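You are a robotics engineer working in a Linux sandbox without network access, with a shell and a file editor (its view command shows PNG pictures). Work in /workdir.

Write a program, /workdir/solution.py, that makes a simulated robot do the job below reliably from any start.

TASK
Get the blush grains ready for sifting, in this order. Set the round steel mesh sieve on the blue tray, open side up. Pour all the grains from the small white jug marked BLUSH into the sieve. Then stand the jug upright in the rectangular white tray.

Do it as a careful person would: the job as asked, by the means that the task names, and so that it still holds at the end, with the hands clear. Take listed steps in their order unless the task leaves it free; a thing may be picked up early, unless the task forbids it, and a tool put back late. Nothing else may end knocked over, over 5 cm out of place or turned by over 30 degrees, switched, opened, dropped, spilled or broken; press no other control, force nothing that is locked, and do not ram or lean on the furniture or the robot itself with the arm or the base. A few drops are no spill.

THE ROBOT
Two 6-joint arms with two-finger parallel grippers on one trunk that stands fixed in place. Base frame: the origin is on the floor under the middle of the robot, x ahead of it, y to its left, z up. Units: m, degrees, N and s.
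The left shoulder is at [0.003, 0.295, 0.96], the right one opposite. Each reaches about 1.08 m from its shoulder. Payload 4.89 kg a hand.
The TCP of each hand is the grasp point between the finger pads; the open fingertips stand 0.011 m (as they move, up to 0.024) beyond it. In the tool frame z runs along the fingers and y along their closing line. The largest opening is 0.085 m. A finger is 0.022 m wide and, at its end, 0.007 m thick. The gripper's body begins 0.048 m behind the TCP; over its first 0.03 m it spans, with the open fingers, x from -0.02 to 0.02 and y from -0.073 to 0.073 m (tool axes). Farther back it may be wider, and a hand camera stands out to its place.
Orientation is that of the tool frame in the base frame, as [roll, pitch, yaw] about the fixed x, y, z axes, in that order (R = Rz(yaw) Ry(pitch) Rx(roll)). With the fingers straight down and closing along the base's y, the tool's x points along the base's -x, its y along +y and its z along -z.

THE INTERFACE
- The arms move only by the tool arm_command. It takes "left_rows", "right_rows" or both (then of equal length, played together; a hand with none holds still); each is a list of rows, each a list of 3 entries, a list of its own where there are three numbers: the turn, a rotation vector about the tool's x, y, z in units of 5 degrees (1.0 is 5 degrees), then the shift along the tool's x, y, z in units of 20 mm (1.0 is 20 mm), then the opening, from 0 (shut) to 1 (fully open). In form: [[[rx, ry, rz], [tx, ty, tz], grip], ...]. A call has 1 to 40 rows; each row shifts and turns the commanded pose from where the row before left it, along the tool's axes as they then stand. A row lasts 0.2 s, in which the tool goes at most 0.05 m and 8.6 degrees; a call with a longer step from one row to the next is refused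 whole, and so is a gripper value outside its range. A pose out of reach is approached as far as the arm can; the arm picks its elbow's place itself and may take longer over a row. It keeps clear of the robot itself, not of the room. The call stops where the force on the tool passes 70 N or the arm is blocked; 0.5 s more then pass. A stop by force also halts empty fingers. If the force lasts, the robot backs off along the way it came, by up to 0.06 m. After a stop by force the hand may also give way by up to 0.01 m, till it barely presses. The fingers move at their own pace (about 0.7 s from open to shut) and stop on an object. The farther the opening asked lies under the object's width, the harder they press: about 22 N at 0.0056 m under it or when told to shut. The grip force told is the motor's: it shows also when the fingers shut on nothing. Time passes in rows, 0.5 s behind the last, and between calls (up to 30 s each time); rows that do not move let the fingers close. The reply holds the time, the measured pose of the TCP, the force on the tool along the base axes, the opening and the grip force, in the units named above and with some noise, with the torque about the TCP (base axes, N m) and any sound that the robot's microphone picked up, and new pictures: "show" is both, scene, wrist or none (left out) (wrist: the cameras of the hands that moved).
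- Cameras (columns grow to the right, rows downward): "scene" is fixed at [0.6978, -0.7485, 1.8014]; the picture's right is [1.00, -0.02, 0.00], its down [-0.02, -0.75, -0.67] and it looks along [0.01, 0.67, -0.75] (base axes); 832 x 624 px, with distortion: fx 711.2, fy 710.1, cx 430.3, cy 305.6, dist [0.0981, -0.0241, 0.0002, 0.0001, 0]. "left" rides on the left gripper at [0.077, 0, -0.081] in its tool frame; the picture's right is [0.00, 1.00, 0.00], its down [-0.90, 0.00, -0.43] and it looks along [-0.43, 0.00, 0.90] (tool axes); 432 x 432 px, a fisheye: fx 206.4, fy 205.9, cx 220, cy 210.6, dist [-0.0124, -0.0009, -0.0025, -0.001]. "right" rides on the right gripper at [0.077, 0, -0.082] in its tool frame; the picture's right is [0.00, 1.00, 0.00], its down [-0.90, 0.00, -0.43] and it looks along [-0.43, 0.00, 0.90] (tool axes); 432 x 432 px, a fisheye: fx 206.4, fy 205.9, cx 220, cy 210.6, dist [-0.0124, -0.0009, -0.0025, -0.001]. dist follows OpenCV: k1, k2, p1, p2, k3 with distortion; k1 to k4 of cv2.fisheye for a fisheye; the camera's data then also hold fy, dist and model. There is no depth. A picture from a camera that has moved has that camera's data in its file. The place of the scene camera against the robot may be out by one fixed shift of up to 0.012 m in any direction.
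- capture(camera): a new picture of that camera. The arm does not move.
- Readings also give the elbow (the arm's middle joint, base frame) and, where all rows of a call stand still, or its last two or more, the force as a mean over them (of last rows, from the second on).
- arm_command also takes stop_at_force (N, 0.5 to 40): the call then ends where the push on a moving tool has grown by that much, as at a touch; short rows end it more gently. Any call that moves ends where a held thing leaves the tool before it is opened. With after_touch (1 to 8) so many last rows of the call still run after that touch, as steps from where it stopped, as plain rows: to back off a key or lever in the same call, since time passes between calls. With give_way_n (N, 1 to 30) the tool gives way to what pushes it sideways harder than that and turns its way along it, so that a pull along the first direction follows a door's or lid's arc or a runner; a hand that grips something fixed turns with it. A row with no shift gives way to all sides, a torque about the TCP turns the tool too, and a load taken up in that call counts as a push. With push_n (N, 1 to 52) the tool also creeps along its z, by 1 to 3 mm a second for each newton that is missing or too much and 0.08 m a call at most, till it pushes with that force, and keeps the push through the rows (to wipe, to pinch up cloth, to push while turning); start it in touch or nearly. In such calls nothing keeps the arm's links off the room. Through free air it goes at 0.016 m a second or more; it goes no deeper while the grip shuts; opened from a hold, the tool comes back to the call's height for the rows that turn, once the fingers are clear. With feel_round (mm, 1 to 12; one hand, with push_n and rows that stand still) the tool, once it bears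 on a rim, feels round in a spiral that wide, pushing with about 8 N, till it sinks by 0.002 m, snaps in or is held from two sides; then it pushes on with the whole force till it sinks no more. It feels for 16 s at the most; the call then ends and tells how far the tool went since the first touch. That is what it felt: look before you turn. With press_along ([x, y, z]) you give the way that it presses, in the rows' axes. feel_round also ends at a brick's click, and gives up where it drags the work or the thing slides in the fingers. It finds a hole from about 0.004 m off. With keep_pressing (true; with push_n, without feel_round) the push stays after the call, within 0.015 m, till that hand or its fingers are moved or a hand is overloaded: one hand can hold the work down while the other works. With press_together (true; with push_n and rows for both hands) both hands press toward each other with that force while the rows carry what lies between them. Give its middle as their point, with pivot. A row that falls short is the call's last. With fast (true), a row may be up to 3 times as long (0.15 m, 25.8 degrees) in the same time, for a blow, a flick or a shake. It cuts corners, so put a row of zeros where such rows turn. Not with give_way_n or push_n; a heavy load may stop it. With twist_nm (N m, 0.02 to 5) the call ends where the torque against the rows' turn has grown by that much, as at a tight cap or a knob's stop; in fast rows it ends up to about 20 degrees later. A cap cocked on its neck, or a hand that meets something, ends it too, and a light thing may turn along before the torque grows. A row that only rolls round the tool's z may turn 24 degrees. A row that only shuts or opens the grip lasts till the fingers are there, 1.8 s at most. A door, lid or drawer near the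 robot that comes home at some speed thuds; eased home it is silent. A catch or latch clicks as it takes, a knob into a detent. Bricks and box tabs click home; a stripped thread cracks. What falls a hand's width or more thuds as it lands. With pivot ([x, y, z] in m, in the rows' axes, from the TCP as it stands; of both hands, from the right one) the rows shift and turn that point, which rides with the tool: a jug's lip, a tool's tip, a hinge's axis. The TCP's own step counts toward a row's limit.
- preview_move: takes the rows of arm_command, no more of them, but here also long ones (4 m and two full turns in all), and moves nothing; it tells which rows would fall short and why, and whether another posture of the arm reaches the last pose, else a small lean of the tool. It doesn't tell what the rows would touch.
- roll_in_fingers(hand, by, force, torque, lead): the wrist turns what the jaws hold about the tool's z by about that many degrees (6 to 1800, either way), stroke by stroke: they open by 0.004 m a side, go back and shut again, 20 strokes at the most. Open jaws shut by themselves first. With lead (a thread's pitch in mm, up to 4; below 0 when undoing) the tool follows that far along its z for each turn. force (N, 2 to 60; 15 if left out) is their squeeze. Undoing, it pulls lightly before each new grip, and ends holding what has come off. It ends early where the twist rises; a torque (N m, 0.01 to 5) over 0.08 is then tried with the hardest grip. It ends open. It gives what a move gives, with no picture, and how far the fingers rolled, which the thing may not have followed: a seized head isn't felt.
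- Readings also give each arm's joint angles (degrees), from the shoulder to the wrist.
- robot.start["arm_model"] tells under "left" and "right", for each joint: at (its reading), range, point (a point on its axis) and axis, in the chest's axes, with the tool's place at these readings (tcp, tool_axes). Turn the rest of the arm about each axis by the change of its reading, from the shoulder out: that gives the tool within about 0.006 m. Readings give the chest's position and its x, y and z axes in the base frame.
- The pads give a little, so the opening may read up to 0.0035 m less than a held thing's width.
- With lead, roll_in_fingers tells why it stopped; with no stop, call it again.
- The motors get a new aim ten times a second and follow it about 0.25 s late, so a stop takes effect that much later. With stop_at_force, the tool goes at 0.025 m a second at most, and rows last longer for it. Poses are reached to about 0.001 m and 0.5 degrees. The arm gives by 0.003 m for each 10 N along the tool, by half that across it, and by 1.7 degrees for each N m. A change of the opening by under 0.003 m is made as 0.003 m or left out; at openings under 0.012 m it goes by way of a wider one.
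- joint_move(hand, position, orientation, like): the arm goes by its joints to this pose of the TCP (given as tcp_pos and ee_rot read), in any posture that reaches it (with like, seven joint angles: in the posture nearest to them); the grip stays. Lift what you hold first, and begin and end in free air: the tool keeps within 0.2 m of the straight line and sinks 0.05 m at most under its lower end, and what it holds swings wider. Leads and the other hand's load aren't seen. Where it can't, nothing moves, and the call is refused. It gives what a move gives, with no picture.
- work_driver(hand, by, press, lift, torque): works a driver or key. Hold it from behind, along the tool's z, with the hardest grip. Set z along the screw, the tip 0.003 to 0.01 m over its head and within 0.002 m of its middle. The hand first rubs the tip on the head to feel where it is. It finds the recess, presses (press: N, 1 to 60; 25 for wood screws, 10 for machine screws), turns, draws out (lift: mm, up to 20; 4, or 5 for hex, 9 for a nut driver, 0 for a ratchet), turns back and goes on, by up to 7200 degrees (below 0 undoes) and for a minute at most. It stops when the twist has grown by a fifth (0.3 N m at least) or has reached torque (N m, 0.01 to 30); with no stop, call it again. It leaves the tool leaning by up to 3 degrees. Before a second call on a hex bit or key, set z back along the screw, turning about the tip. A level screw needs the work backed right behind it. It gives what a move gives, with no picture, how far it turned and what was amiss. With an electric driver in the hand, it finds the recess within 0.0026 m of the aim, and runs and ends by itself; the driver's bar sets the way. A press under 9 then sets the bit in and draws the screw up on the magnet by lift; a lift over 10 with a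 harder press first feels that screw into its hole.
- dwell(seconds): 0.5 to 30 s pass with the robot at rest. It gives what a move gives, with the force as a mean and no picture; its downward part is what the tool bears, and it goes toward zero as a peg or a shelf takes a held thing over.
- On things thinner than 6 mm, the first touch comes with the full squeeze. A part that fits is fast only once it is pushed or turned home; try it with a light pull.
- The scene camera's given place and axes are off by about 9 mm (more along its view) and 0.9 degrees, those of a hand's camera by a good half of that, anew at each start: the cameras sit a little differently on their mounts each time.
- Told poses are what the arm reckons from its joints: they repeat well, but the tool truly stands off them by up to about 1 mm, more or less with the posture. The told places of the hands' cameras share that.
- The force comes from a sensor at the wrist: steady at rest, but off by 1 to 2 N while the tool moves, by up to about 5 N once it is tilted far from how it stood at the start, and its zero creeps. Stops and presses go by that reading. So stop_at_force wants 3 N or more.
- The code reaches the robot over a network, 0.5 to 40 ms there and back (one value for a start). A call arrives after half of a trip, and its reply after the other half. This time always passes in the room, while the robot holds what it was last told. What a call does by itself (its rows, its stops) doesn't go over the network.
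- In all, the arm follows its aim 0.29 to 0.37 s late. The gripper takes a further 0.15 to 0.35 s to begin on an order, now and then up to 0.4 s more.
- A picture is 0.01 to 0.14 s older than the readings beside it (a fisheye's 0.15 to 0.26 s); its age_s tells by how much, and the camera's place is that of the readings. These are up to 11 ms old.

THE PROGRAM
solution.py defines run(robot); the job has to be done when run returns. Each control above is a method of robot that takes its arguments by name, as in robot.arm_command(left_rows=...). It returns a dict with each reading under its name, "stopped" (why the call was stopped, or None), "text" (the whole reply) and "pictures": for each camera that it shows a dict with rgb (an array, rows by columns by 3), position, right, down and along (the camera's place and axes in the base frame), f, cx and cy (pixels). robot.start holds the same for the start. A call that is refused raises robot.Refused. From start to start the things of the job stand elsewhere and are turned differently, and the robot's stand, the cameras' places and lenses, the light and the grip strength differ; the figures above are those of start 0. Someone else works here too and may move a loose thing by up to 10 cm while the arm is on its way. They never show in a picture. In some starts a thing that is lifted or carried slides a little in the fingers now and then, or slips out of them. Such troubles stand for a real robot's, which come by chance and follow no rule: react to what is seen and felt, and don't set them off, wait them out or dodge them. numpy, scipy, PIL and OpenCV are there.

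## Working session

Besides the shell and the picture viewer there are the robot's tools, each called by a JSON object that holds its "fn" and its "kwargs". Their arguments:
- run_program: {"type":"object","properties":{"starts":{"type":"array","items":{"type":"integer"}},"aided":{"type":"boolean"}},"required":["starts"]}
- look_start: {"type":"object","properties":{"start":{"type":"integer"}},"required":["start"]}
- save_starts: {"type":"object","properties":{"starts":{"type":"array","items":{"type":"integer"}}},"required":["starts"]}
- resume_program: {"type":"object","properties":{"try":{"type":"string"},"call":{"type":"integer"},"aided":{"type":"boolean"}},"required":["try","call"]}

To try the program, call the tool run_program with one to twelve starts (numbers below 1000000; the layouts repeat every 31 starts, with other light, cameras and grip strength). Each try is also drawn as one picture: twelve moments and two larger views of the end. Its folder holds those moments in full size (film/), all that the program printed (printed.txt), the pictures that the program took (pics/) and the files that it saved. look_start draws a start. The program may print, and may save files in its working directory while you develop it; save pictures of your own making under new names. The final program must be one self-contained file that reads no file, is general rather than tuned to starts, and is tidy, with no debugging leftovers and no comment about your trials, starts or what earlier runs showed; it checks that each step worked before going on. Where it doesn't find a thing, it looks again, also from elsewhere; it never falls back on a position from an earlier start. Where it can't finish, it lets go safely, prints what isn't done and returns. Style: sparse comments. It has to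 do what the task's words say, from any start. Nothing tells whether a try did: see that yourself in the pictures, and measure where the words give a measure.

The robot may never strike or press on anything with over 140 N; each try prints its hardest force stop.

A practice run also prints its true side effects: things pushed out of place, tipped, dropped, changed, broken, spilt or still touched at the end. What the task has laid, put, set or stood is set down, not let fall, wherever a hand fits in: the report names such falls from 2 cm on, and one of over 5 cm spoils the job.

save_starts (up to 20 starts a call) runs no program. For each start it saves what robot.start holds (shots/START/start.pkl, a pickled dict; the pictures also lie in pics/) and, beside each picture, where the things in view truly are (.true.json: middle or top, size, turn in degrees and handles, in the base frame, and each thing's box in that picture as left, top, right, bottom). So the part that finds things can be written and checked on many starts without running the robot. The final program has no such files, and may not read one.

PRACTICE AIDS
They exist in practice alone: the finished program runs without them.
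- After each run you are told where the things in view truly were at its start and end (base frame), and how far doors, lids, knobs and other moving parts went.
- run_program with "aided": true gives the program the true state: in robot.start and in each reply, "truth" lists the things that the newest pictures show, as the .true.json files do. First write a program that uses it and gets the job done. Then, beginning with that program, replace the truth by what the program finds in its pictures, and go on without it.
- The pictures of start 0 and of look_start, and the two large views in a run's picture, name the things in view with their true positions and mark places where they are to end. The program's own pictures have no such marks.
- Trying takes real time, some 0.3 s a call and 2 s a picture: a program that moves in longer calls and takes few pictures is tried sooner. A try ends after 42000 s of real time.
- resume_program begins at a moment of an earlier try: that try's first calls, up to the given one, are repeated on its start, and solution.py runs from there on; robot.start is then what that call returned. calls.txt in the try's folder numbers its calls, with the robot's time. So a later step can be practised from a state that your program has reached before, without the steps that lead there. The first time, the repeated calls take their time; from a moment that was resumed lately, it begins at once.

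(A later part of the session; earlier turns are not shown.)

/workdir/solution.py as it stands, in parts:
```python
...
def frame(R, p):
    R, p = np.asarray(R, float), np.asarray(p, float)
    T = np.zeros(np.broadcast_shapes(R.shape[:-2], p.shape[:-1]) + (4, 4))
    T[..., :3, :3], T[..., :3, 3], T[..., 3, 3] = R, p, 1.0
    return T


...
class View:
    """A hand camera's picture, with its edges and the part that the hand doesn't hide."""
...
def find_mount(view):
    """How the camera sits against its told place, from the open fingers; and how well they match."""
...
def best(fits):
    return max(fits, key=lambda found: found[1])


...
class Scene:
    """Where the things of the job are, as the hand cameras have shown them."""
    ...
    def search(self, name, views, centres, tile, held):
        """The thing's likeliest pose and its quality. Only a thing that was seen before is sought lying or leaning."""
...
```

{"fn": "run_program", "kwargs": {"starts": [1000,1001,1002,1003,1004,1005,1006,1007,1008,1009,1010,1011]}}

```text
start 1000: the program ran to its end; ended at 152 s after 58 calls; force stops 0; side effects: none; picture: runs/022_start1000/film.png
truly, at the start (base frame, m): test sieve middle [0.697, -0.248, 0.905], turned 116.0 degrees; catch tray middle [0.636, 0.014, 0.905], turned 179.0 degrees; blush jug middle [0.617, 0.397, 0.92], turned -161.0 degrees; tray middle [0.995, 0.304, 0.9], turned -146.0 degrees
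truly, at the end (base frame, m): test sieve middle [0.634, 0.013, 0.955], turned 119.0 degrees; catch tray middle [0.636, 0.014, 0.905], turned 179.0 degrees; blush jug middle [0.994, 0.303, 0.924], turned -12.0 degrees; tray middle [0.995, 0.304, 0.9], turned -146.0 degrees; beaker middle [0.616, 0.52, 0.925], turned -172.0 degrees
truly, parts that move: stirrer plate stir dial turns from 0 (shut) to 180 (open) degrees: 0 at the start, 0 to 0 on the way, 0 at the end; stirrer plate heat dial turns from 270 (shut) to 0 (open) degrees: 270 at the start, 270 to 270 on the way, 270 at the end
Done.

start 1001: the program ran to its end; ended at 290 s after 99 calls; force stops 0; side effects: none; picture: runs/022_start1001/film.png
truly, at the start (base frame, m): test sieve middle [0.727, -0.265, 0.905], turned 70.0 degrees; catch tray middle [0.698, 0.023, 0.905], turned 120.0 degrees; blush jug middle [0.619, 0.413, 0.92], turned -21.0 degrees; tray middle [1.055, 0.126, 0.9], turned 105.0 degrees
truly, at the end (base frame, m): test sieve middle [0.696, 0.02, 0.955], turned 64.0 degrees; catch tray middle [0.698, 0.023, 0.905], turned 120.0 degrees; blush jug middle [1.053, 0.126, 0.924], turned -21.0 degrees; tray middle [1.055, 0.126, 0.9], turned 105.0 degrees; bench brush middle [0.75, -0.45, 0.919], turned -175.0 degrees; weighing dish middle [0.62, 0.71, 0.89], turned -180.0 degrees
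truly, parts that move: stirrer plate stir dial turns from 0 (shut) to 180 (open) degrees: 0 at the start, 0 to 0 on the way, 0 at the end; stirrer plate heat dial turns from 270 (shut) to 0 (open) degrees: 270 at the start, 270 to 270 on the way, 270 at the end
Trouble: the left arm stopped in row 11 (left hand): the held thing left the tool; the commanded pose is now the measured one
Done.

start 1002: the program ran to its end; ended at 156 s after 59 calls; force stops 0; side effects: none; picture: runs/022_start1002/film.png
truly, at the start (base frame, m): test sieve middle [0.665, -0.195, 0.905], turned 70.0 degrees; catch tray middle [0.673, 0.04, 0.905], turned -178.0 degrees; blush jug middle [0.667, 0.208, 0.92], turned -94.0 degrees; tray middle [0.915, 0.156, 0.9], turned 63.0 degrees
truly, at the end (base frame, m): test sieve middle [0.675, 0.04, 0.955], turned 65.0 degrees; catch tray middle [0.673, 0.04, 0.905], turned -178.0 degrees; blush jug middle [0.915, 0.158, 0.924], turned 2.0 degrees; tray middle [0.915, 0.156, 0.9], turned 63.0 degrees; beaker middle [0.601, 0.47, 0.925], turned -171.0 degrees
truly, parts that move: stirrer plate stir dial turns from 0 (shut) to 180 (open) degrees: 0 at the start, 0 to 0 on the way, 0 at the end; stirrer plate heat dial turns from 270 (shut) to 0 (open) degrees: 270 at the start, 270 to 270 on the way, 270 at the end
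Done.

start 1003: the program ran to its end; ended at 159 s after 58 calls; force stops 0; side effects: none; picture: runs/022_start1003/film.png
truly, at the start (base frame, m): test sieve middle [0.689, -0.314, 0.905], turned -138.0 degrees; catch tray middle [0.649, 0.035, 0.905], turned 96.0 degrees; blush jug middle [0.714, 0.308, 0.92], turned -28.0 degrees; tray middle [1.08, 0.154, 0.9], turned -25.0 degrees
truly, at the end (base frame, m): test sieve middle [0.649, 0.036, 0.955], turned -133.0 degrees; catch tray middle [0.649, 0.035, 0.905], turned 96.0 degrees; blush jug middle [1.079, 0.154, 0.924], turned -20.0 degrees; tray middle [1.08, 0.154, 0.9], turned -25.0 degrees; beaker middle [0.596, 0.47, 0.925], turned -172.0 degrees
truly, parts that move: stirrer plate stir dial turns from 0 (shut) to 180 (open) degrees: 0 at the start, 0 to 0 on the way, 0 at the end; stirrer plate heat dial turns from 270 (shut) to 0 (open) degrees: 270 at the start, 270 to 270 on the way, 270 at the end
Done.

start 1004: the program ran to its end; ended at 157 s after 60 calls; force stops 0; side effects: none; picture: runs/022_start1004/film.png
truly, at the start (base frame, m): test sieve middle [0.672, -0.391, 0.905], turned -10.0 degrees; catch tray middle [0.75, -0.082, 0.905], turned -152.0 degrees; blush jug middle [0.714, 0.301, 0.92], turned 90.0 degrees; tray middle [1.006, 0.065, 0.9], turned 97.0 degrees; bench brush middle [0.75, -0.55, 0.919], turned -175.0 degrees
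truly, at the end (base frame, m): test sieve middle [0.75, -0.081, 0.955], turned -12.0 degrees; catch tray middle [0.75, -0.082, 0.905], turned -152.0 degrees; blush jug middle [1.006, 0.066, 0.924], turned -26.0 degrees; tray middle [1.006, 0.065, 0.9], turned 97.0 degrees; beaker middle [0.564, 0.42, 0.925], turned -171.0 degrees; weighing dish middle [0.62, 0.61, 0.89], turned -180.0 degrees; bench brush middle [0.75, -0.55, 0.919], turned -175.0 degrees
truly, parts that move: stirrer plate stir dial turns from 0 (shut) to 180 (open) degrees: 0 at the start, 0 to 0 on the way, 0 at the end; stirrer plate heat dial turns from 270 (shut) to 0 (open) degrees: 270 at the start, 270 to 270 on the way, 270 at the end; lab balance side door slides from 0 (shut) to 108 (open) mm: 0 at the start, 0 to 0 on the way, 0 at the end; lab balance tare button slides from 0 (shut) to 2 (open) mm: -0 at the start, -0 to -0 on the way, -0 at the end
Done.

start 1005: the program ran to its end; ended at 204 s after 79 calls; force stops 0; side effects: none; picture: runs/022_start1005/film.png
truly, at the start (base frame, m): test sieve middle [0.69, -0.206, 0.905], turned 165.0 degrees; catch tray middle [0.597, 0.095, 0.905], turned 95.0 degrees; blush jug middle [0.627, 0.318, 0.92], turned -84.0 degrees; tray middle [0.891, 0.165, 0.9], turned 117.0 degrees; beaker middle [0.559, 0.52, 0.925], turned -172.0 degrees
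truly, at the end (base frame, m): test sieve middle [0.596, 0.096, 0.955], turned 160.0 degrees; catch tray middle [0.597, 0.095, 0.905], turned 95.0 degrees; blush jug middle [0.889, 0.166, 0.924], turned -17.0 degrees; tray middle [0.891, 0.165, 0.9], turned 117.0 degrees; beaker middle [0.559, 0.52, 0.925], turned -172.0 degrees; bench brush middle [0.749, -0.45, 0.919], turned -175.0 degrees; weighing dish middle [0.62, 0.71, 0.89], turned 180.0 degrees
truly, parts that move: stirrer plate stir dial turns from 0 (shut) to 180 (open) degrees: 0 at the start, 0 to 0 on the way, 0 at the end; stirrer plate heat dial turns from 270 (shut) to 0 (open) degrees: 270 at the start, 270 to 270 on the way, 270 at the end
Trouble: the fingers met something on their way to the sieve
Done.

start 1006: the program ran to its end; ended at 157 s after 60 calls; force stops 0; side effects: none; picture: runs/022_start1006/film.png
truly, at the start (base frame, m): test sieve middle [0.779, -0.306, 0.905], turned 87.0 degrees; catch tray middle [0.655, -0.049, 0.905], turned -73.0 degrees; blush jug middle [0.667, 0.185, 0.92], turned -94.0 degrees; tray middle [0.969, 0.225, 0.9], turned -94.0 degrees; beaker middle [0.69, 0.409, 0.925], turned -171.0 degrees; bench brush middle [0.8, -0.5, 0.919], turned -175.0 degrees
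truly, at the end (base frame, m): test sieve middle [0.655, -0.05, 0.955], turned 85.0 degrees; catch tray middle [0.655, -0.049, 0.905], turned -73.0 degrees; blush jug middle [0.967, 0.226, 0.924], turned -32.0 degrees; tray middle [0.969, 0.225, 0.9], turned -94.0 degrees; beaker middle [0.69, 0.409, 0.925], turned -171.0 degrees; weighing dish middle [0.67, 0.66, 0.89], turned -180.0 degrees
truly, parts that move: stirrer plate stir dial turns from 0 (shut) to 180 (open) degrees: 0 at the start, 0 to 0 on the way, 0 at the end; stirrer plate heat dial turns from 270 (shut) to 0 (open) degrees: 270 at the start, 270 to 270 on the way, 270 at the end
Done.

start 1007: the program ran to its end; ended at 161 s after 59 calls; force stops 0; side effects: none; picture: runs/022_start1007/film.png
truly, at the start (base frame, m): test sieve middle [0.664, -0.326, 0.905], turned 75.0 degrees; catch tray middle [0.78, -0.035, 0.905], turned -100.0 degrees; blush jug middle [0.67, 0.284, 0.92], turned 17.0 degrees; tray middle [1.042, 0.083, 0.9], turned -171.0 degrees
truly, at the end (base frame, m): test sieve middle [0.778, -0.036, 0.955], turned 84.0 degrees; catch tray middle [0.78, -0.035, 0.905], turned -100.0 degrees; blush jug middle [1.04, 0.082, 0.924], turned -24.0 degrees; tray middle [1.042, 0.083, 0.9], turned -171.0 degrees; weighing dish middle [0.62, 0.66, 0.89], turned -180.0 degrees; bench brush middle [0.75, -0.5, 0.919], turned -175.0 degrees
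truly, parts that move: stirrer plate stir dial turns from 0 (shut) to 180 (open) degrees: 0 at the start, 0 to 0 on the way, 0 at the end; stirrer plate heat dial turns from 270 (shut) to 0 (open) degrees: 270 at the start, 270 to 270 on the way, 270 at the end; lab balance side door slides from 0 (shut) to 108 (open) mm: 0 at the start, 0 to 0 on the way, 0 at the end
Done.

start 1008: the program ran to its end; ended at 160 s after 58 calls; force stops 0; side effects: none; picture: runs/022_start1008/film.png
truly, at the start (base frame, m): test sieve middle [0.575, -0.303, 0.905], turned -2.0 degrees; catch tray middle [0.652, -0.056, 0.905], turned 30.0 degrees; blush jug middle [0.544, 0.13, 0.92], turned 0.0 degrees; tray middle [1.081, 0.199, 0.9], turned 5.0 degrees
truly, at the end (base frame, m): test sieve middle [0.651, -0.057, 0.955], turned -2.0 degrees; catch tray middle [0.652, -0.056, 0.905], turned 30.0 degrees; blush jug middle [1.075, 0.202, 0.924], turned -17.0 degrees; tray middle [1.081, 0.199, 0.9], turned 5.0 degrees; weighing dish middle [0.62, 0.61, 0.89], turned 180.0 degrees; bench brush middle [0.749, -0.55, 0.919], turned -175.0 degrees
truly, parts that move: stirrer plate stir dial turns from 0 (shut) to 180 (open) degrees: 0 at the start, 0 to 0 on the way, 0 at the end; stirrer plate heat dial turns from 270 (shut) to 0 (open) degrees: 270 at the start, 270 to 270 on the way, 270 at the end; lab balance side door slides from 0 (shut) to 108 (open) mm: 0 at the start, 0 to 0 on the way, 0 at the end; lab balance tare button slides from 0 (shut) to 2 (open) mm: -0 at the start, -0 to -0 on the way, -0 at the end
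Done.

start 1009: the program ran to its end; ended at 180 s after 61 calls; force stops 0; side effects: none; picture: runs/022_start1009/film.png
truly, at the start (base frame, m): test sieve middle [0.699, -0.237, 0.905], turned 89.0 degrees; catch tray middle [0.601, -0.009, 0.905], turned 12.0 degrees; blush jug middle [0.584, 0.342, 0.92], turned 45.0 degrees; tray middle [1.017, 0.09, 0.9], turned -38.0 degrees
truly, at the end (base frame, m): test sieve middle [0.599, -0.01, 0.955], turned 87.0 degrees; catch tray middle [0.601, -0.009, 0.905], turned 12.0 degrees; blush jug middle [1.016, 0.091, 0.924], turned -24.0 degrees; tray middle [1.017, 0.09, 0.9], turned -38.0 degrees; beaker middle [0.64, 0.472, 0.925], turned -171.0 degrees; weighing dish middle [0.62, 0.61, 0.89], turned -180.0 degrees; bench brush middle [0.75, -0.55, 0.919], turned -175.0 degrees
truly, parts that move: stirrer plate stir dial turns from 0 (shut) to 180 (open) degrees: 0 at the start, 0 to 0 on the way, 0 at the end; stirrer plate heat dial turns from 270 (shut) to 0 (open) degrees: 270 at the start, 270 to 270 on the way, 270 at the end; lab balance side door slides from 0 (shut) to 108 (open) mm: 0 at the start, 0 to 0 on the way, 0 at the end; lab balance tare button slides from 0 (shut) to 2 (open) mm: -0 at the start, -0 to -0 on the way, -0 at the end
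Done.

start 1010: the program ran to its end; ended at 174 s after 62 calls; force stops 0; side effects: none; picture: runs/022_start1010/film.png
truly, at the start (base frame, m): test sieve middle [0.643, -0.178, 0.905], turned -59.0 degrees; catch tray middle [0.648, 0.098, 0.905], turned 87.0 degrees; blush jug middle [0.646, 0.424, 0.92], turned 168.0 degrees; tray middle [0.998, 0.083, 0.9], turned -133.0 degrees; beaker middle [0.554, 0.52, 0.925], turned -172.0 degrees
truly, at the end (base frame, m): test sieve middle [0.648, 0.099, 0.955], turned -53.0 degrees; catch tray middle [0.648, 0.098, 0.905], turned 87.0 degrees; blush jug middle [0.996, 0.083, 0.924], turned -1.0 degrees; tray middle [0.998, 0.083, 0.9], turned -133.0 degrees; beaker middle [0.554, 0.52, 0.925], turned -172.0 degrees; bench brush middle [0.749, -0.45, 0.919], turned -175.0 degrees
truly, parts that move: stirrer plate stir dial turns from 0 (shut) to 180 (open) degrees: 0 at the start, 0 to 0 on the way, 0 at the end; stirrer plate heat dial turns from 270 (shut) to 0 (open) degrees: 270 at the start, 270 to 270 on the way, 270 at the end
Done.

start 1011: the program ran to its end; ended at 157 s after 62 calls; force stops 0; side effects: none; picture: runs/022_start1011/film.png
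truly, at the start (base frame, m): test sieve middle [0.592, -0.123, 0.905], turned 83.0 degrees; catch tray middle [0.836, -0.052, 0.905], turned 5.0 degrees; blush jug middle [0.679, 0.278, 0.92], turned -121.0 degrees; tray middle [0.954, 0.295, 0.9], turned -81.0 degrees
truly, at the end (base frame, m): test sieve middle [0.839, -0.052, 0.955], turned 81.0 degrees; catch tray middle [0.836, -0.052, 0.905], turned 5.0 degrees; blush jug middle [0.952, 0.294, 0.924], turned -18.0 degrees; tray middle [0.954, 0.295, 0.9], turned -81.0 degrees; beaker middle [0.559, 0.52, 0.925], turned -171.0 degrees; bench brush middle [0.75, -0.45, 0.919], turned -175.0 degrees
truly, parts that move: stirrer plate stir dial turns from 0 (shut) to 180 (open) degrees: 0 at the start, 0 to 0 on the way, 0 at the end; stirrer plate heat dial turns from 270 (shut) to 0 (open) degrees: 270 at the start, 270 to 270 on the way, 270 at the end
Done.
```

```bash
cd /workdir; ls runs/022_start1005 runs/022_start1005/pics; cat runs/022_start1005/printed.txt; sed -n 12,30p runs/022_start1005/calls.txt
cat > dev/ends.py <<'E'
import sys,glob,cv2,numpy as np
rs=sorted(glob.glob(f'/workdir/runs/{sys.argv[1]}'))
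tiles=[]
for r in rs:
    ps=sorted(p for p in glob.glob(r+'/pics/*.png') if 'scene' not in p)
    ims=[cv2.imread(p) for p in (ps[-3],ps[-1])]
    ims=[cv2.resize(ims[0][40:300,90:350],(320,320),interpolation=cv2.INTER_CUBIC),cv2.resize(ims[1][80:340,90:350],(320,320),interpolation=cv2.INTER_CUBIC)]
    t=np.hstack(ims); cv2.putText(t,r.split('start')[-1],(4,20),0,0.7,(0,255,255),2); tiles.append(t)
while len(tiles)%6: tiles.append(tiles[0]*0)
for k in range(0,len(tiles),6):
    cv2.imwrite(f'/workdir/tmp/e{k//6}.png',np.vstack([np.hstack(tiles[i:i+2]) for i in range(k,k+6,2)]))
E
python3 dev/ends.py '022*'
```

```text
runs/022_start1005:
calls.txt
film
film.png
pics
printed.txt
solution.py

runs/022_start1005/pics:
000_left.json
000_left.png
000_right.json
000_right.png
000_scene.json
000_scene.png
004_left.json
004_left.png
006_left.json
006_left.png
009_left.json
009_left.png
013_right.json
013_right.png
016_right.json
016_right.png
019_right.json
019_right.png
024_right.json
024_right.png
033_left.json
033_left.png
036_left.json
036_left.png
039_left.json
039_left.png
043_right.json
043_right.png
046_right.json
046_right.png
049_right.json
049_right.png
053_right.json
053_right.png
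058_right.json
058_right.png
060_right.json
060_right.png
063_right.json
063_right.png
070_right.json
070_right.png
074_left.json
074_left.png
078_left.json
078_left.png
081_left.json
081_left.png
083_left.json
083_left.png
089_left.json
089_left.png
092_left.json
092_left.png
098_left.json
098_left.png
101_left.json
101_left.png
Trouble: the fingers met something on their way to the sieve
Done.
12 29.8 s capture
13 36.2 s arm_command
14 36.2 s capture
15 56.5 s arm_command
16 62.0 s arm_command
17 62.0 s capture
18 63.4 s arm_command
19 65.6 s arm_command
20 67.4 s arm_command
21 69.3 s arm_command
22 74.1 s arm_command
23 78.9 s arm_command
24 79.0 s capture
25 81.7 s arm_command
26 81.7 s capture
27 88.1 s arm_command
28 88.1 s capture
29 94.5 s arm_command
30 98.9 s arm_command
```

View /workdir/tmp/e0.png

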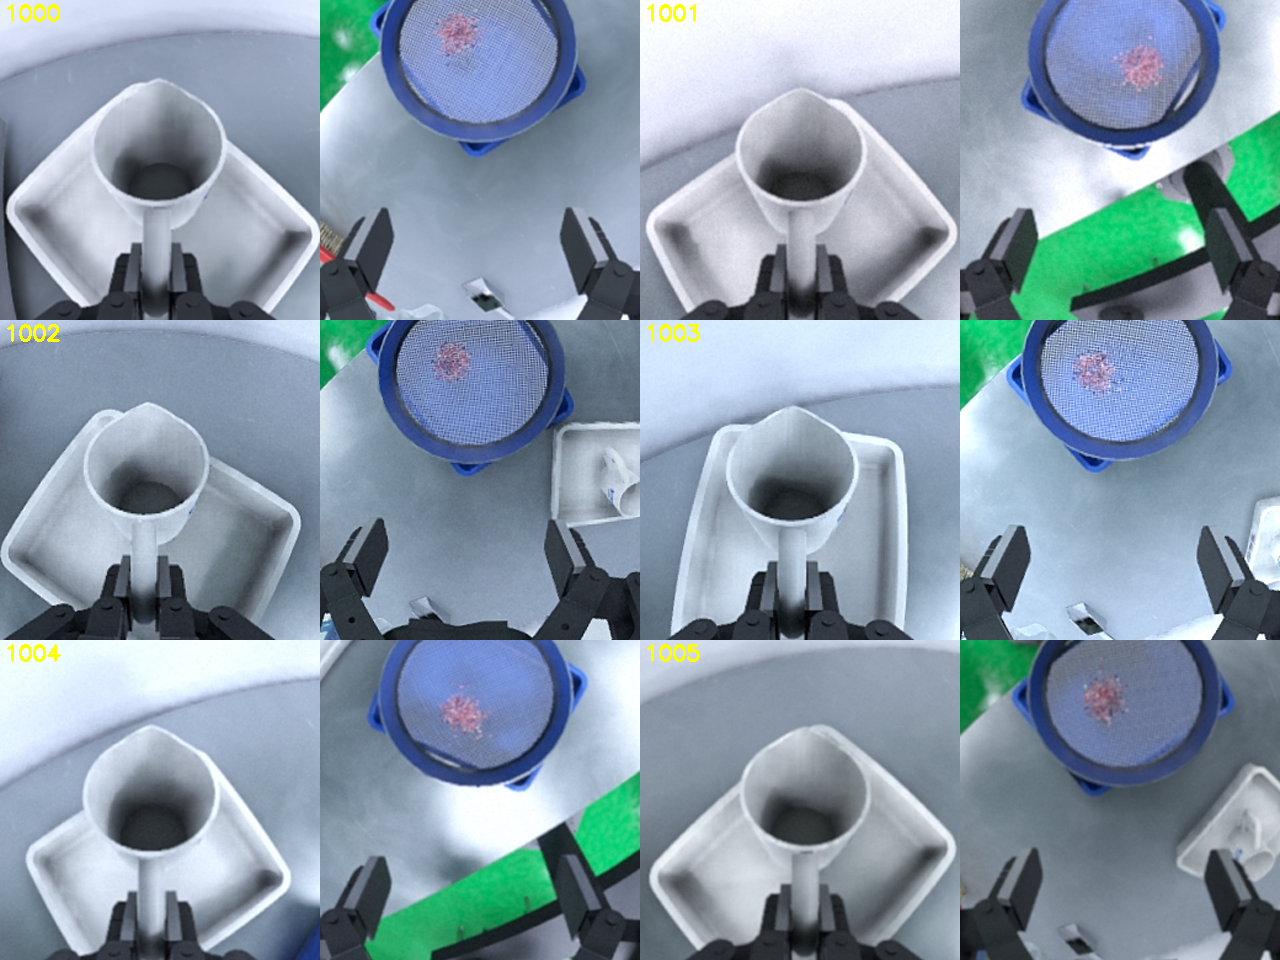

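View /workdir/tmp/e1.png

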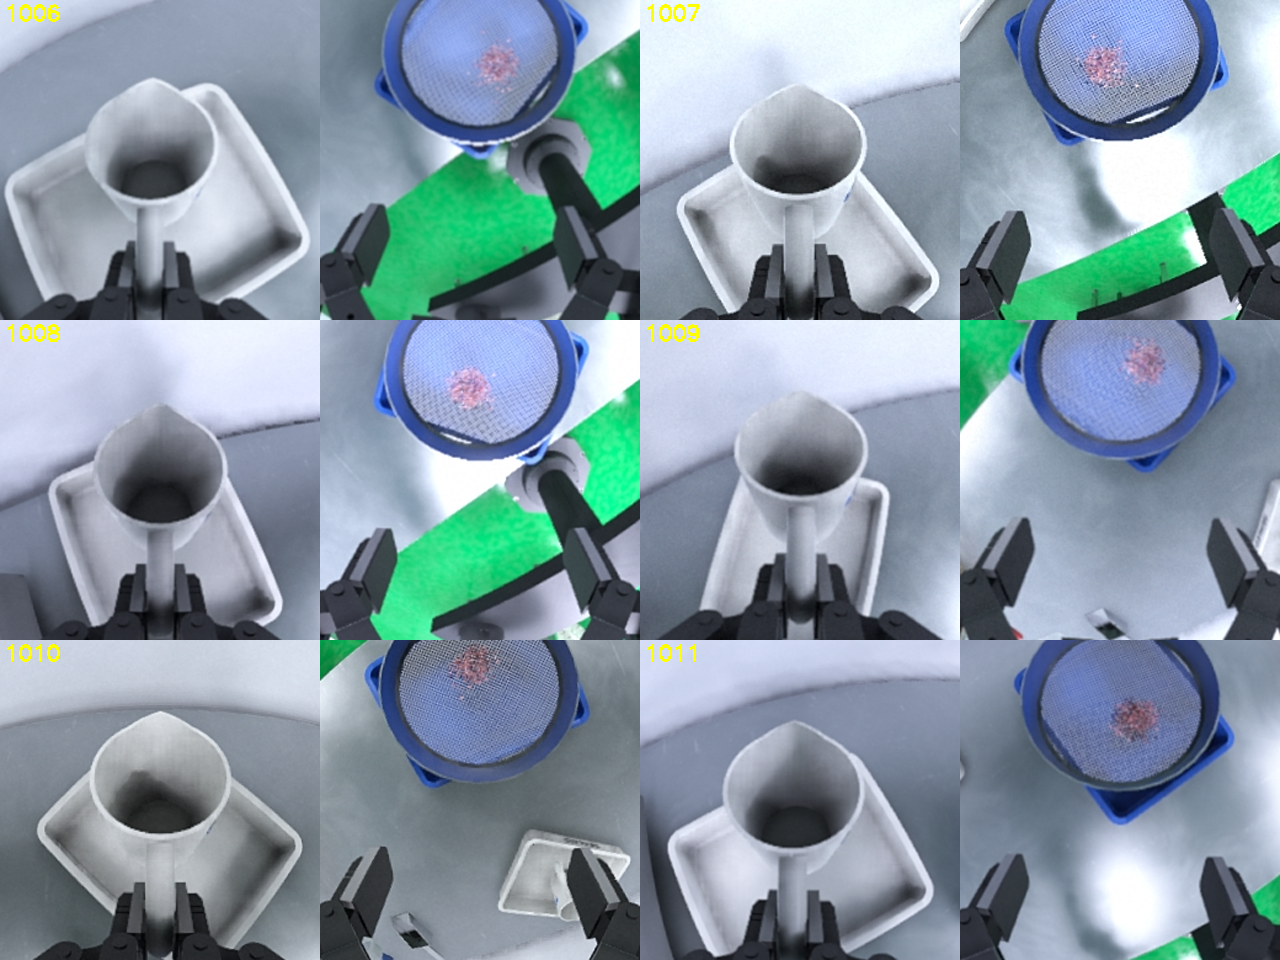

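```bash
cd /workdir; cat runs/022_start1005/pics/024_right.json | head -50; ls runs/022_start1005/film; sed -n 30,52p runs/022_start1001/calls.txt | tr '\n' ';'; python3 - <<'E'
import cv2,numpy as np
r='/workdir/runs/022_start1005/pics/'
ims=[cv2.imread(r+n+'.png') for n in ('016_right','024_right','046_right','053_right','058_right','060_right')]
cv2.imwrite('/workdir/tmp/a.png',np.vstack([np.hstack(ims[:3]),np.hstack(ims[3:])]))
E
```

```text
{"position": [0.6199, -0.3105, 1.0713], "right": [-0.9472, -0.3206, -0.0014], "down": [-0.2904, 0.8561, 0.4276], "along": [-0.136, 0.4054, -0.904], "f": 206.4, "cx": 220.0, "cy": 210.6, "fy": 205.9, "dist": [-0.0124, -0.0009, -0.0025, -0.001], "model": "fisheye", "age_s": 0.224}00_0s.png
01_16s.png
02_30s.png
03_62s.png
04_74s.png
05_88s.png
06_102s.png
07_115s.png
08_127s.png
09_155s.png
10_183s.png
11_204s.png
30 86.6 s arm_command;31 86.7 s capture;32 92.9 s arm_command;33 99.7 s arm_command;34 99.7 s capture;35 101.2 s arm_command;36 104.3 s arm_command;37 105.9 s arm_command;38 105.9 s capture;39 108.8 s arm_command;40 110.9 s dwell;41 117.4 s arm_command;42 117.5 s capture;43 120.3 s arm_command;44 120.3 s capture;45 126.8 s arm_command;46 126.8 s capture;47 133.3 s arm_command;48 137.8 s arm_command;49 137.9 s capture;50 140.7 s arm_command;51 140.8 s capture;52 147.2 s arm_command;
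```

View /workdir/tmp/a.png

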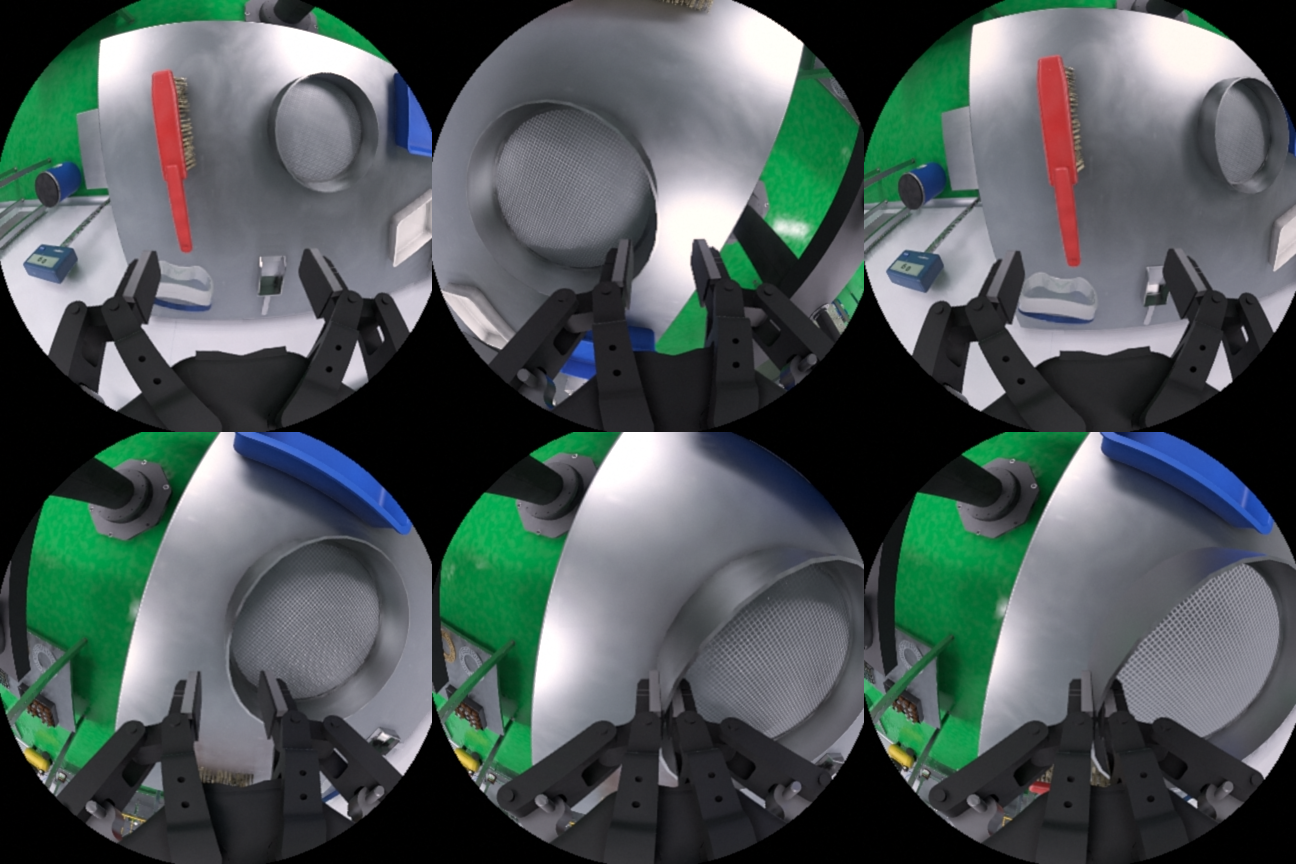

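View /workdir/runs/022_start1001/film.png

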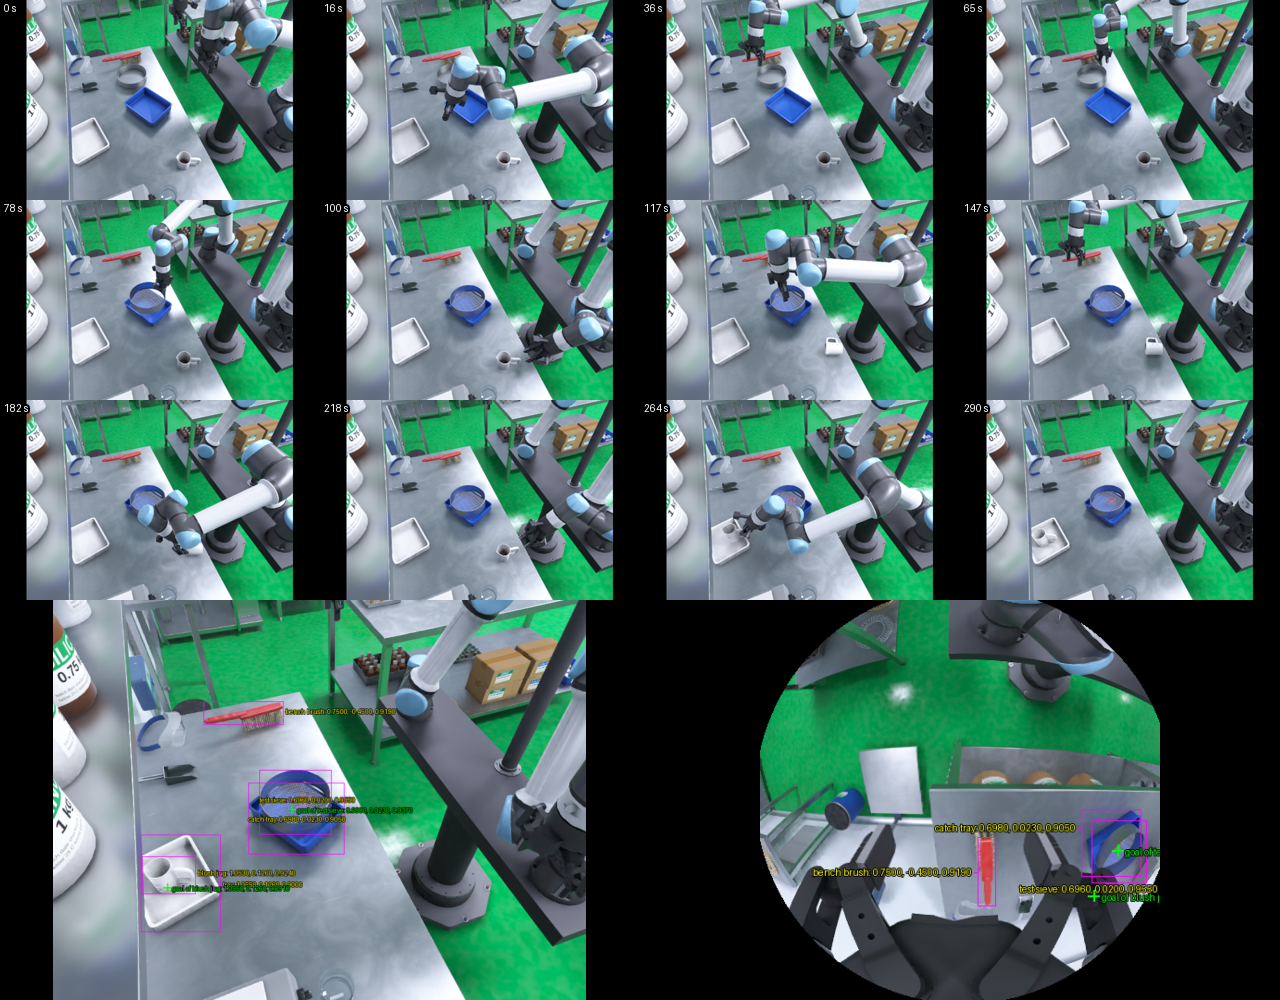

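```bash
cd /workdir; cat > tmp/t15.py <<'E'
import sys,json,cv2,numpy as np
sys.path.insert(0,'/workdir')
from solution import *
r='/workdir/runs/022_start1005/pics/'
def load(n,opening,mount=np.eye(4)):
    p=json.load(open(r+n+'.json')); p['rgb']=cv2.imread(r+n+'.png')[:,:,::-1]
    cam=frame(Rotation.from_matrix(np.array([p[k] for k in ('right','down','along')]).T).as_matrix(),p['position'])
    C=frame(Rotation.from_matrix(np.array([[0,1,0],[-.9,0,-.43],[-.43,0,.9]]).T).as_matrix(),[0.077,0,-0.082])
    return View(p,cam@np.linalg.inv(C),opening,mount)
m,q=best(find_mount(load(n,0.085)) for n in ('013_right','016_right')); print('mount',round(q,2))
for n,o in (('013_right',.085),('016_right',.085),('024_right',.036),('043_right',.085),('046_right',.085),('053_right',.036)):
    v=load(n,o,m); sc=Scene()
    P,q=sc.search('sieve',[v],[np.array([x,y,0]) for x in np.arange(.58,.8,.05) for y in np.arange(-.32,-.05,.05)],0.05,())
    print(n,P[:3,3].round(3),round(q,2),'tool',v.tool[:3,3].round(3))
E
python3 tmp/t15.py
```

```text
mount 0.92
013_right [ 0.688 -0.207  0.88 ] 0.76 tool [ 0.736 -0.119  1.138]
016_right [ 0.689 -0.209  0.88 ] 0.64 tool [ 0.759 -0.381  1.139]
024_right [ 0.69  -0.207  0.88 ] 0.58 tool [ 0.595 -0.238  0.989]
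043_right [ 0.679 -0.145  0.88 ] 0.77 tool [ 0.744 -0.158  1.099]
046_right [ 0.679 -0.146  0.88 ] 0.44 tool [ 0.764 -0.421  1.099]
053_right [ 0.678 -0.145  0.88 ] 0.67 tool [ 0.589 -0.184  0.989]
```

{"fn": "run_program", "kwargs": {"starts": [1012,1013,1014,1015,1016,1017,1018,1019,1020,1021,1022,1023]}}

```text
start 1012: the program ran to its end; ended at 484 s after 183 calls; force stops 0; side effects: catch tray was pushed out of place; picture: runs/023_start1012/film.png
truly, at the start (base frame, m): test sieve middle [0.801, -0.274, 0.905], turned -75.0 degrees; catch tray middle [0.736, -0.025, 0.905], turned 92.0 degrees; blush jug middle [0.623, 0.241, 0.92], turned 51.0 degrees; tray middle [0.944, 0.219, 0.9], turned 14.0 degrees
truly, at the end (base frame, m): test sieve middle [0.747, 0.182, 0.955], turned -58.0 degrees; catch tray middle [0.752, 0.184, 0.905], turned 92.0 degrees; blush jug middle [0.95, 0.218, 0.924], turned -54.0 degrees; tray middle [0.95, 0.219, 0.9], turned 13.0 degrees; weighing dish middle [0.62, 0.66, 0.89], turned 180.0 degrees; bench brush middle [0.749, -0.5, 0.919], turned -175.0 degrees
truly, parts that move: stirrer plate stir dial turns from 0 (shut) to 180 (open) degrees: 0 at the start, 0 to 0 on the way, 0 at the end; stirrer plate heat dial turns from 270 (shut) to 0 (open) degrees: 270 at the start, 270 to 270 on the way, 270 at the end; lab balance side door slides from 0 (shut) to 108 (open) mm: 0 at the start, 0 to 0 on the way, 0 at the end
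Trouble: the right arm stopped in row 8 (right hand): the held thing left the tool; the commanded pose is now the measured one
Trouble: the fingers missed the sieve
Trouble: the blue tray isn't seen
Trouble: the right arm stopped in row 8 (right hand): the held thing left the tool; the commanded pose is now the measured one
Done.

start 1013: the program ran to its end; ended at 164 s after 60 calls; force stops 0; side effects: none; picture: runs/023_start1013/film.png
truly, at the start (base frame, m): test sieve middle [0.694, -0.274, 0.905], turned 166.0 degrees; catch tray middle [0.816, 0.068, 0.905], turned 86.0 degrees; blush jug middle [0.582, 0.188, 0.92], turned 48.0 degrees; tray middle [1.042, 0.279, 0.9], turned -175.0 degrees
truly, at the end (base frame, m): test sieve middle [0.814, 0.07, 0.955], turned 169.0 degrees; catch tray middle [0.816, 0.068, 0.905], turned 86.0 degrees; blush jug middle [1.04, 0.278, 0.924], turned -14.0 degrees; tray middle [1.042, 0.279, 0.9], turned -175.0 degrees; beaker middle [0.64, 0.451, 0.925], turned -172.0 degrees; bench brush middle [0.749, -0.45, 0.919], turned -175.0 degrees; weighing dish middle [0.62, 0.71, 0.89], turned 180.0 degrees
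truly, parts that move: stirrer plate stir dial turns from 0 (shut) to 180 (open) degrees: 0 at the start, 0 to 0 on the way, 0 at the end; stirrer plate heat dial turns from 270 (shut) to 0 (open) degrees: 270 at the start, 270 to 270 on the way, 270 at the end
Done.

start 1014: the program ran to its end; ended at 149 s after 58 calls; force stops 0; side effects: none; picture: runs/023_start1014/film.png
truly, at the start (base frame, m): test sieve middle [0.681, -0.24, 0.905], turned 80.0 degrees; catch tray middle [0.698, 0.034, 0.905], turned 19.0 degrees; blush jug middle [0.625, 0.328, 0.92], turned 169.0 degrees; tray middle [0.995, 0.22, 0.9], turned 15.0 degrees; beaker middle [0.541, 0.52, 0.925], turned -172.0 degrees
truly, at the end (base frame, m): test sieve middle [0.699, 0.036, 0.955], turned 85.0 degrees; catch tray middle [0.698, 0.034, 0.905], turned 19.0 degrees; blush jug middle [0.995, 0.221, 0.924], turned -17.0 degrees; tray middle [0.995, 0.22, 0.9], turned 15.0 degrees; beaker middle [0.541, 0.52, 0.925], turned -172.0 degrees; bench brush middle [0.749, -0.45, 0.919], turned -175.0 degrees; weighing dish middle [0.62, 0.71, 0.89], turned 180.0 degrees
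truly, parts that move: stirrer plate stir dial turns from 0 (shut) to 180 (open) degrees: 0 at the start, 0 to 0 on the way, 0 at the end; stirrer plate heat dial turns from 270 (shut) to 0 (open) degrees: 270 at the start, 270 to 270 on the way, 270 at the end
Done.

start 1015: the program ran to its end; ended at 170 s after 62 calls; force stops 0; side effects: none; picture: runs/023_start1015/film.png
truly, at the start (base frame, m): test sieve middle [0.816, -0.363, 0.905], turned 7.0 degrees; catch tray middle [0.637, -0.084, 0.905], turned 83.0 degrees; blush jug middle [0.657, 0.281, 0.92], turned 171.0 degrees; tray middle [0.972, 0.051, 0.9], turned -126.0 degrees; beaker middle [0.578, 0.42, 0.925], turned -171.0 degrees
truly, at the end (base frame, m): test sieve middle [0.64, -0.085, 0.955], turned 7.0 degrees; catch tray middle [0.637, -0.084, 0.905], turned 83.0 degrees; blush jug middle [0.971, 0.051, 0.924], turned 0.0 degrees; tray middle [0.972, 0.051, 0.9], turned -126.0 degrees; beaker middle [0.578, 0.42, 0.925], turned -171.0 degrees; weighing dish middle [0.62, 0.61, 0.89], turned -180.0 degrees; bench brush middle [0.75, -0.55, 0.919], turned -175.0 degrees
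truly, parts that move: stirrer plate stir dial turns from 0 (shut) to 180 (open) degrees: 0 at the start, 0 to 0 on the way, 0 at the end; stirrer plate heat dial turns from 270 (shut) to 0 (open) degrees: 270 at the start, 270 to 270 on the way, 270 at the end; lab balance side door slides from 0 (shut) to 108 (open) mm: 0 at the start, 0 to 0 on the way, 0 at the end; lab balance tare button slides from 0 (shut) to 2 (open) mm: -0 at the start, -0 to -0 on the way, -0 at the end
Done.

start 1016: the program ran to its end; ended at 170 s after 59 calls; force stops 0; side effects: none; picture: runs/023_start1016/film.png
truly, at the start (base frame, m): test sieve middle [0.6, -0.308, 0.905], turned -175.0 degrees; catch tray middle [0.619, -0.013, 0.905], turned 31.0 degrees; blush jug middle [0.591, 0.264, 0.92], turned 75.0 degrees; tray middle [0.994, 0.148, 0.9], turned -177.0 degrees; beaker middle [0.64, 0.418, 0.925], turned -171.0 degrees; bench brush middle [0.75, -0.5, 0.919], turned -175.0 degrees
truly, at the end (base frame, m): test sieve middle [0.618, -0.013, 0.955], turned 177.0 degrees; catch tray middle [0.619, -0.013, 0.905], turned 31.0 degrees; blush jug middle [0.992, 0.15, 0.924], turned -22.0 degrees; tray middle [0.994, 0.148, 0.9], turned -177.0 degrees; beaker middle [0.64, 0.418, 0.925], turned -171.0 degrees; bench brush middle [0.75, -0.5, 0.919], turned -175.0 degrees
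truly, parts that move: stirrer plate stir dial turns from 0 (shut) to 180 (open) degrees: 0 at the start, 0 to 0 on the way, 0 at the end; stirrer plate heat dial turns from 270 (shut) to 0 (open) degrees: 270 at the start, 270 to 270 on the way, 270 at the end; lab balance side door slides from 0 (shut) to 108 (open) mm: 0 at the start, 0 to 0 on the way, 0 at the end
Done.

start 1017: the program ran to its end; ended at 235 s after 81 calls; force stops 0; side effects: none; picture: runs/023_start1017/film.png
truly, at the start (base frame, m): test sieve middle [0.71, -0.244, 0.905], turned -74.0 degrees; catch tray middle [0.675, 0.038, 0.905], turned 94.0 degrees; blush jug middle [0.7, 0.36, 0.92], turned 86.0 degrees; tray middle [0.967, 0.038, 0.9], turned 156.0 degrees
truly, at the end (base frame, m): test sieve middle [0.676, 0.037, 0.955], turned -76.0 degrees; catch tray middle [0.675, 0.038, 0.905], turned 94.0 degrees; blush jug middle [0.965, 0.04, 0.924], turned -29.0 degrees; tray middle [0.967, 0.038, 0.9], turned 156.0 degrees; beaker middle [0.595, 0.47, 0.925], turned -171.0 degrees; weighing dish middle [0.67, 0.66, 0.89], turned -180.0 degrees
truly, parts that move: stirrer plate stir dial turns from 0 (shut) to 180 (open) degrees: 0 at the start, 0 to 0 on the way, 0 at the end; stirrer plate heat dial turns from 270 (shut) to 0 (open) degrees: 270 at the start, 270 to 270 on the way, 270 at the end
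Trouble: the right arm stopped in row 7 (right hand): the held thing left the tool; the commanded pose is now the measured one
Done.

start 1018: the program ran to its end; ended at 193 s after 64 calls; force stops 0; side effects: none; picture: runs/023_start1018/film.png
truly, at the start (base frame, m): test sieve middle [0.639, -0.265, 0.905], turned 54.0 degrees; catch tray middle [0.745, 0.037, 0.905], turned -84.0 degrees; blush jug middle [0.72, 0.245, 0.92], turned -38.0 degrees; tray middle [1.0, 0.135, 0.9], turned -127.0 degrees
truly, at the end (base frame, m): test sieve middle [0.743, 0.036, 0.955], turned 55.0 degrees; catch tray middle [0.745, 0.037, 0.905], turned -84.0 degrees; blush jug middle [0.996, 0.136, 0.924], turned 2.0 degrees; tray middle [1.0, 0.135, 0.9], turned -127.0 degrees; beaker middle [0.688, 0.52, 0.925], turned -171.0 degrees; bench brush middle [0.75, -0.45, 0.919], turned -175.0 degrees; weighing dish middle [0.62, 0.71, 0.89], turned -180.0 degrees
truly, parts that move: stirrer plate stir dial turns from 0 (shut) to 180 (open) degrees: 0 at the start, 0 to 0 on the way, 0 at the end; stirrer plate heat dial turns from 270 (shut) to 0 (open) degrees: 270 at the start, 270 to 270 on the way, 270 at the end
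Done.

start 1019: the program ran to its end; ended at 158 s after 60 calls; force stops 0; side effects: none; picture: runs/023_start1019/film.png
truly, at the start (base frame, m): test sieve middle [0.728, -0.246, 0.905], turned -175.0 degrees; catch tray middle [0.661, 0.017, 0.905], turned 44.0 degrees; blush jug middle [0.738, 0.307, 0.92], turned 4.0 degrees; tray middle [0.937, 0.224, 0.9], turned 80.0 degrees
truly, at the end (base frame, m): test sieve middle [0.659, 0.019, 0.955], turned -178.0 degrees; catch tray middle [0.661, 0.017, 0.905], turned 44.0 degrees; blush jug middle [0.937, 0.225, 0.924], turned -39.0 degrees; tray middle [0.937, 0.224, 0.9], turned 80.0 degrees; beaker middle [0.592, 0.47, 0.925], turned -171.0 degrees; bench brush middle [0.75, -0.5, 0.919], turned -175.0 degrees
truly, parts that move: stirrer plate stir dial turns from 0 (shut) to 180 (open) degrees: 0 at the start, 0 to 0 on the way, 0 at the end; stirrer plate heat dial turns from 270 (shut) to 0 (open) degrees: 270 at the start, 270 to 270 on the way, 270 at the end; lab balance side door slides from 0 (shut) to 108 (open) mm: 0 at the start, 0 to 0 on the way, 0 at the end
Done.

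start 1020: the program ran to its end; ended at 156 s after 57 calls; force stops 0; side effects: none; picture: runs/023_start1020/film.png
truly, at the start (base frame, m): test sieve middle [0.824, -0.283, 0.905], turned 7.0 degrees; catch tray middle [0.775, -0.013, 0.905], turned 105.0 degrees; blush jug middle [0.644, 0.234, 0.92], turned 132.0 degrees; tray middle [1.002, -0.027, 0.9], turned 104.0 degrees; beaker middle [0.64, 0.402, 0.925], turned -172.0 degrees
truly, at the end (base frame, m): test sieve middle [0.774, -0.012, 0.955], turned 5.0 degrees; catch tray middle [0.775, -0.013, 0.905], turned 105.0 degrees; blush jug middle [1.001, -0.029, 0.924], turned 42.0 degrees; tray middle [1.002, -0.027, 0.9], turned 104.0 degrees; beaker middle [0.64, 0.402, 0.925], turned -172.0 degrees; weighing dish middle [0.62, 0.66, 0.89], turned 180.0 degrees; bench brush middle [0.749, -0.5, 0.919], turned -175.0 degrees
truly, parts that move: stirrer plate stir dial turns from 0 (shut) to 180 (open) degrees: 0 at the start, 0 to 0 on the way, 0 at the end; stirrer plate heat dial turns from 270 (shut) to 0 (open) degrees: 270 at the start, 270 to 270 on the way, 270 at the end; lab balance side door slides from 0 (shut) to 108 (open) mm: 0 at the start, 0 to 0 on the way, 0 at the end
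Done.

start 1021: the program ran to its end; ended at 157 s after 58 calls; force stops 0; side effects: none; picture: runs/023_start1021/film.png
truly, at the start (base frame, m): test sieve middle [0.643, -0.195, 0.905], turned -18.0 degrees; catch tray middle [0.925, -0.019, 0.905], turned 148.0 degrees; blush jug middle [0.597, 0.266, 0.92], turned 82.0 degrees; tray middle [0.965, 0.253, 0.9], turned -92.0 degrees
truly, at the end (base frame, m): test sieve middle [0.923, -0.018, 0.955], turned -23.0 degrees; catch tray middle [0.925, -0.019, 0.905], turned 148.0 degrees; blush jug middle [0.964, 0.253, 0.924], turned -30.0 degrees; tray middle [0.965, 0.253, 0.9], turned -92.0 degrees; beaker middle [0.64, 0.534, 0.925], turned -171.0 degrees; bench brush middle [0.75, -0.5, 0.919], turned -175.0 degrees
truly, parts that move: stirrer plate stir dial turns from 0 (shut) to 180 (open) degrees: 0 at the start, 0 to 0 on the way, 0 at the end; stirrer plate heat dial turns from 270 (shut) to 0 (open) degrees: 270 at the start, 270 to 270 on the way, 270 at the end; lab balance side door slides from 0 (shut) to 108 (open) mm: 0 at the start, 0 to 0 on the way, 0 at the end
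Done.

start 1022: the program ran to its end; ended at 167 s after 60 calls; force stops 0; side effects: none; picture: runs/023_start1022/film.png
truly, at the start (base frame, m): test sieve middle [0.67, -0.352, 0.905], turned 93.0 degrees; catch tray middle [0.76, -0.03, 0.905], turned -23.0 degrees; blush jug middle [0.592, 0.299, 0.92], turned 71.0 degrees; tray middle [1.064, 0.145, 0.9], turned -146.0 degrees
truly, at the end (base frame, m): test sieve middle [0.764, -0.035, 0.955], turned 89.0 degrees; catch tray middle [0.76, -0.03, 0.905], turned -23.0 degrees; blush jug middle [1.06, 0.145, 0.924], turned -20.0 degrees; tray middle [1.064, 0.145, 0.9], turned -146.0 degrees; weighing dish middle [0.62, 0.61, 0.89], turned -180.0 degrees; bench brush middle [0.75, -0.55, 0.919], turned -175.0 degrees; beaker middle [0.691, 0.42, 0.925], turned -171.0 degrees
truly, parts that move: stirrer plate stir dial turns from 0 (shut) to 180 (open) degrees: 0 at the start, 0 to 0 on the way, 0 at the end; stirrer plate heat dial turns from 270 (shut) to 0 (open) degrees: 270 at the start, 270 to 270 on the way, 270 at the end; lab balance side door slides from 0 (shut) to 108 (open) mm: 0 at the start, 0 to 0 on the way, 0 at the end; lab balance tare button slides from 0 (shut) to 2 (open) mm: -0 at the start, -0 to -0 on the way, -0 at the end
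Done.

start 1023: the program ran to its end; ended at 170 s after 61 calls; force stops 0; side effects: none; picture: runs/023_start1023/film.png
truly, at the start (base frame, m): test sieve middle [0.753, -0.254, 0.905], turned 154.0 degrees; catch tray middle [0.795, 0.034, 0.905], turned 128.0 degrees; blush jug middle [0.613, 0.241, 0.92], turned -20.0 degrees; tray middle [1.069, 0.236, 0.9], turned 67.0 degrees
truly, at the end (base frame, m): test sieve middle [0.795, 0.035, 0.955], turned 150.0 degrees; catch tray middle [0.795, 0.034, 0.905], turned 128.0 degrees; blush jug middle [1.068, 0.237, 0.924], turned 9.0 degrees; tray middle [1.069, 0.236, 0.9], turned 67.0 degrees; bench brush middle [0.75, -0.45, 0.919], turned -175.0 degrees; weighing dish middle [0.62, 0.71, 0.89], turned -180.0 degrees
truly, parts that move: stirrer plate stir dial turns from 0 (shut) to 180 (open) degrees: 0 at the start, 0 to 0 on the way, 0 at the end; stirrer plate heat dial turns from 270 (shut) to 0 (open) degrees: 270 at the start, 270 to 270 on the way, 270 at the end
Done.
```

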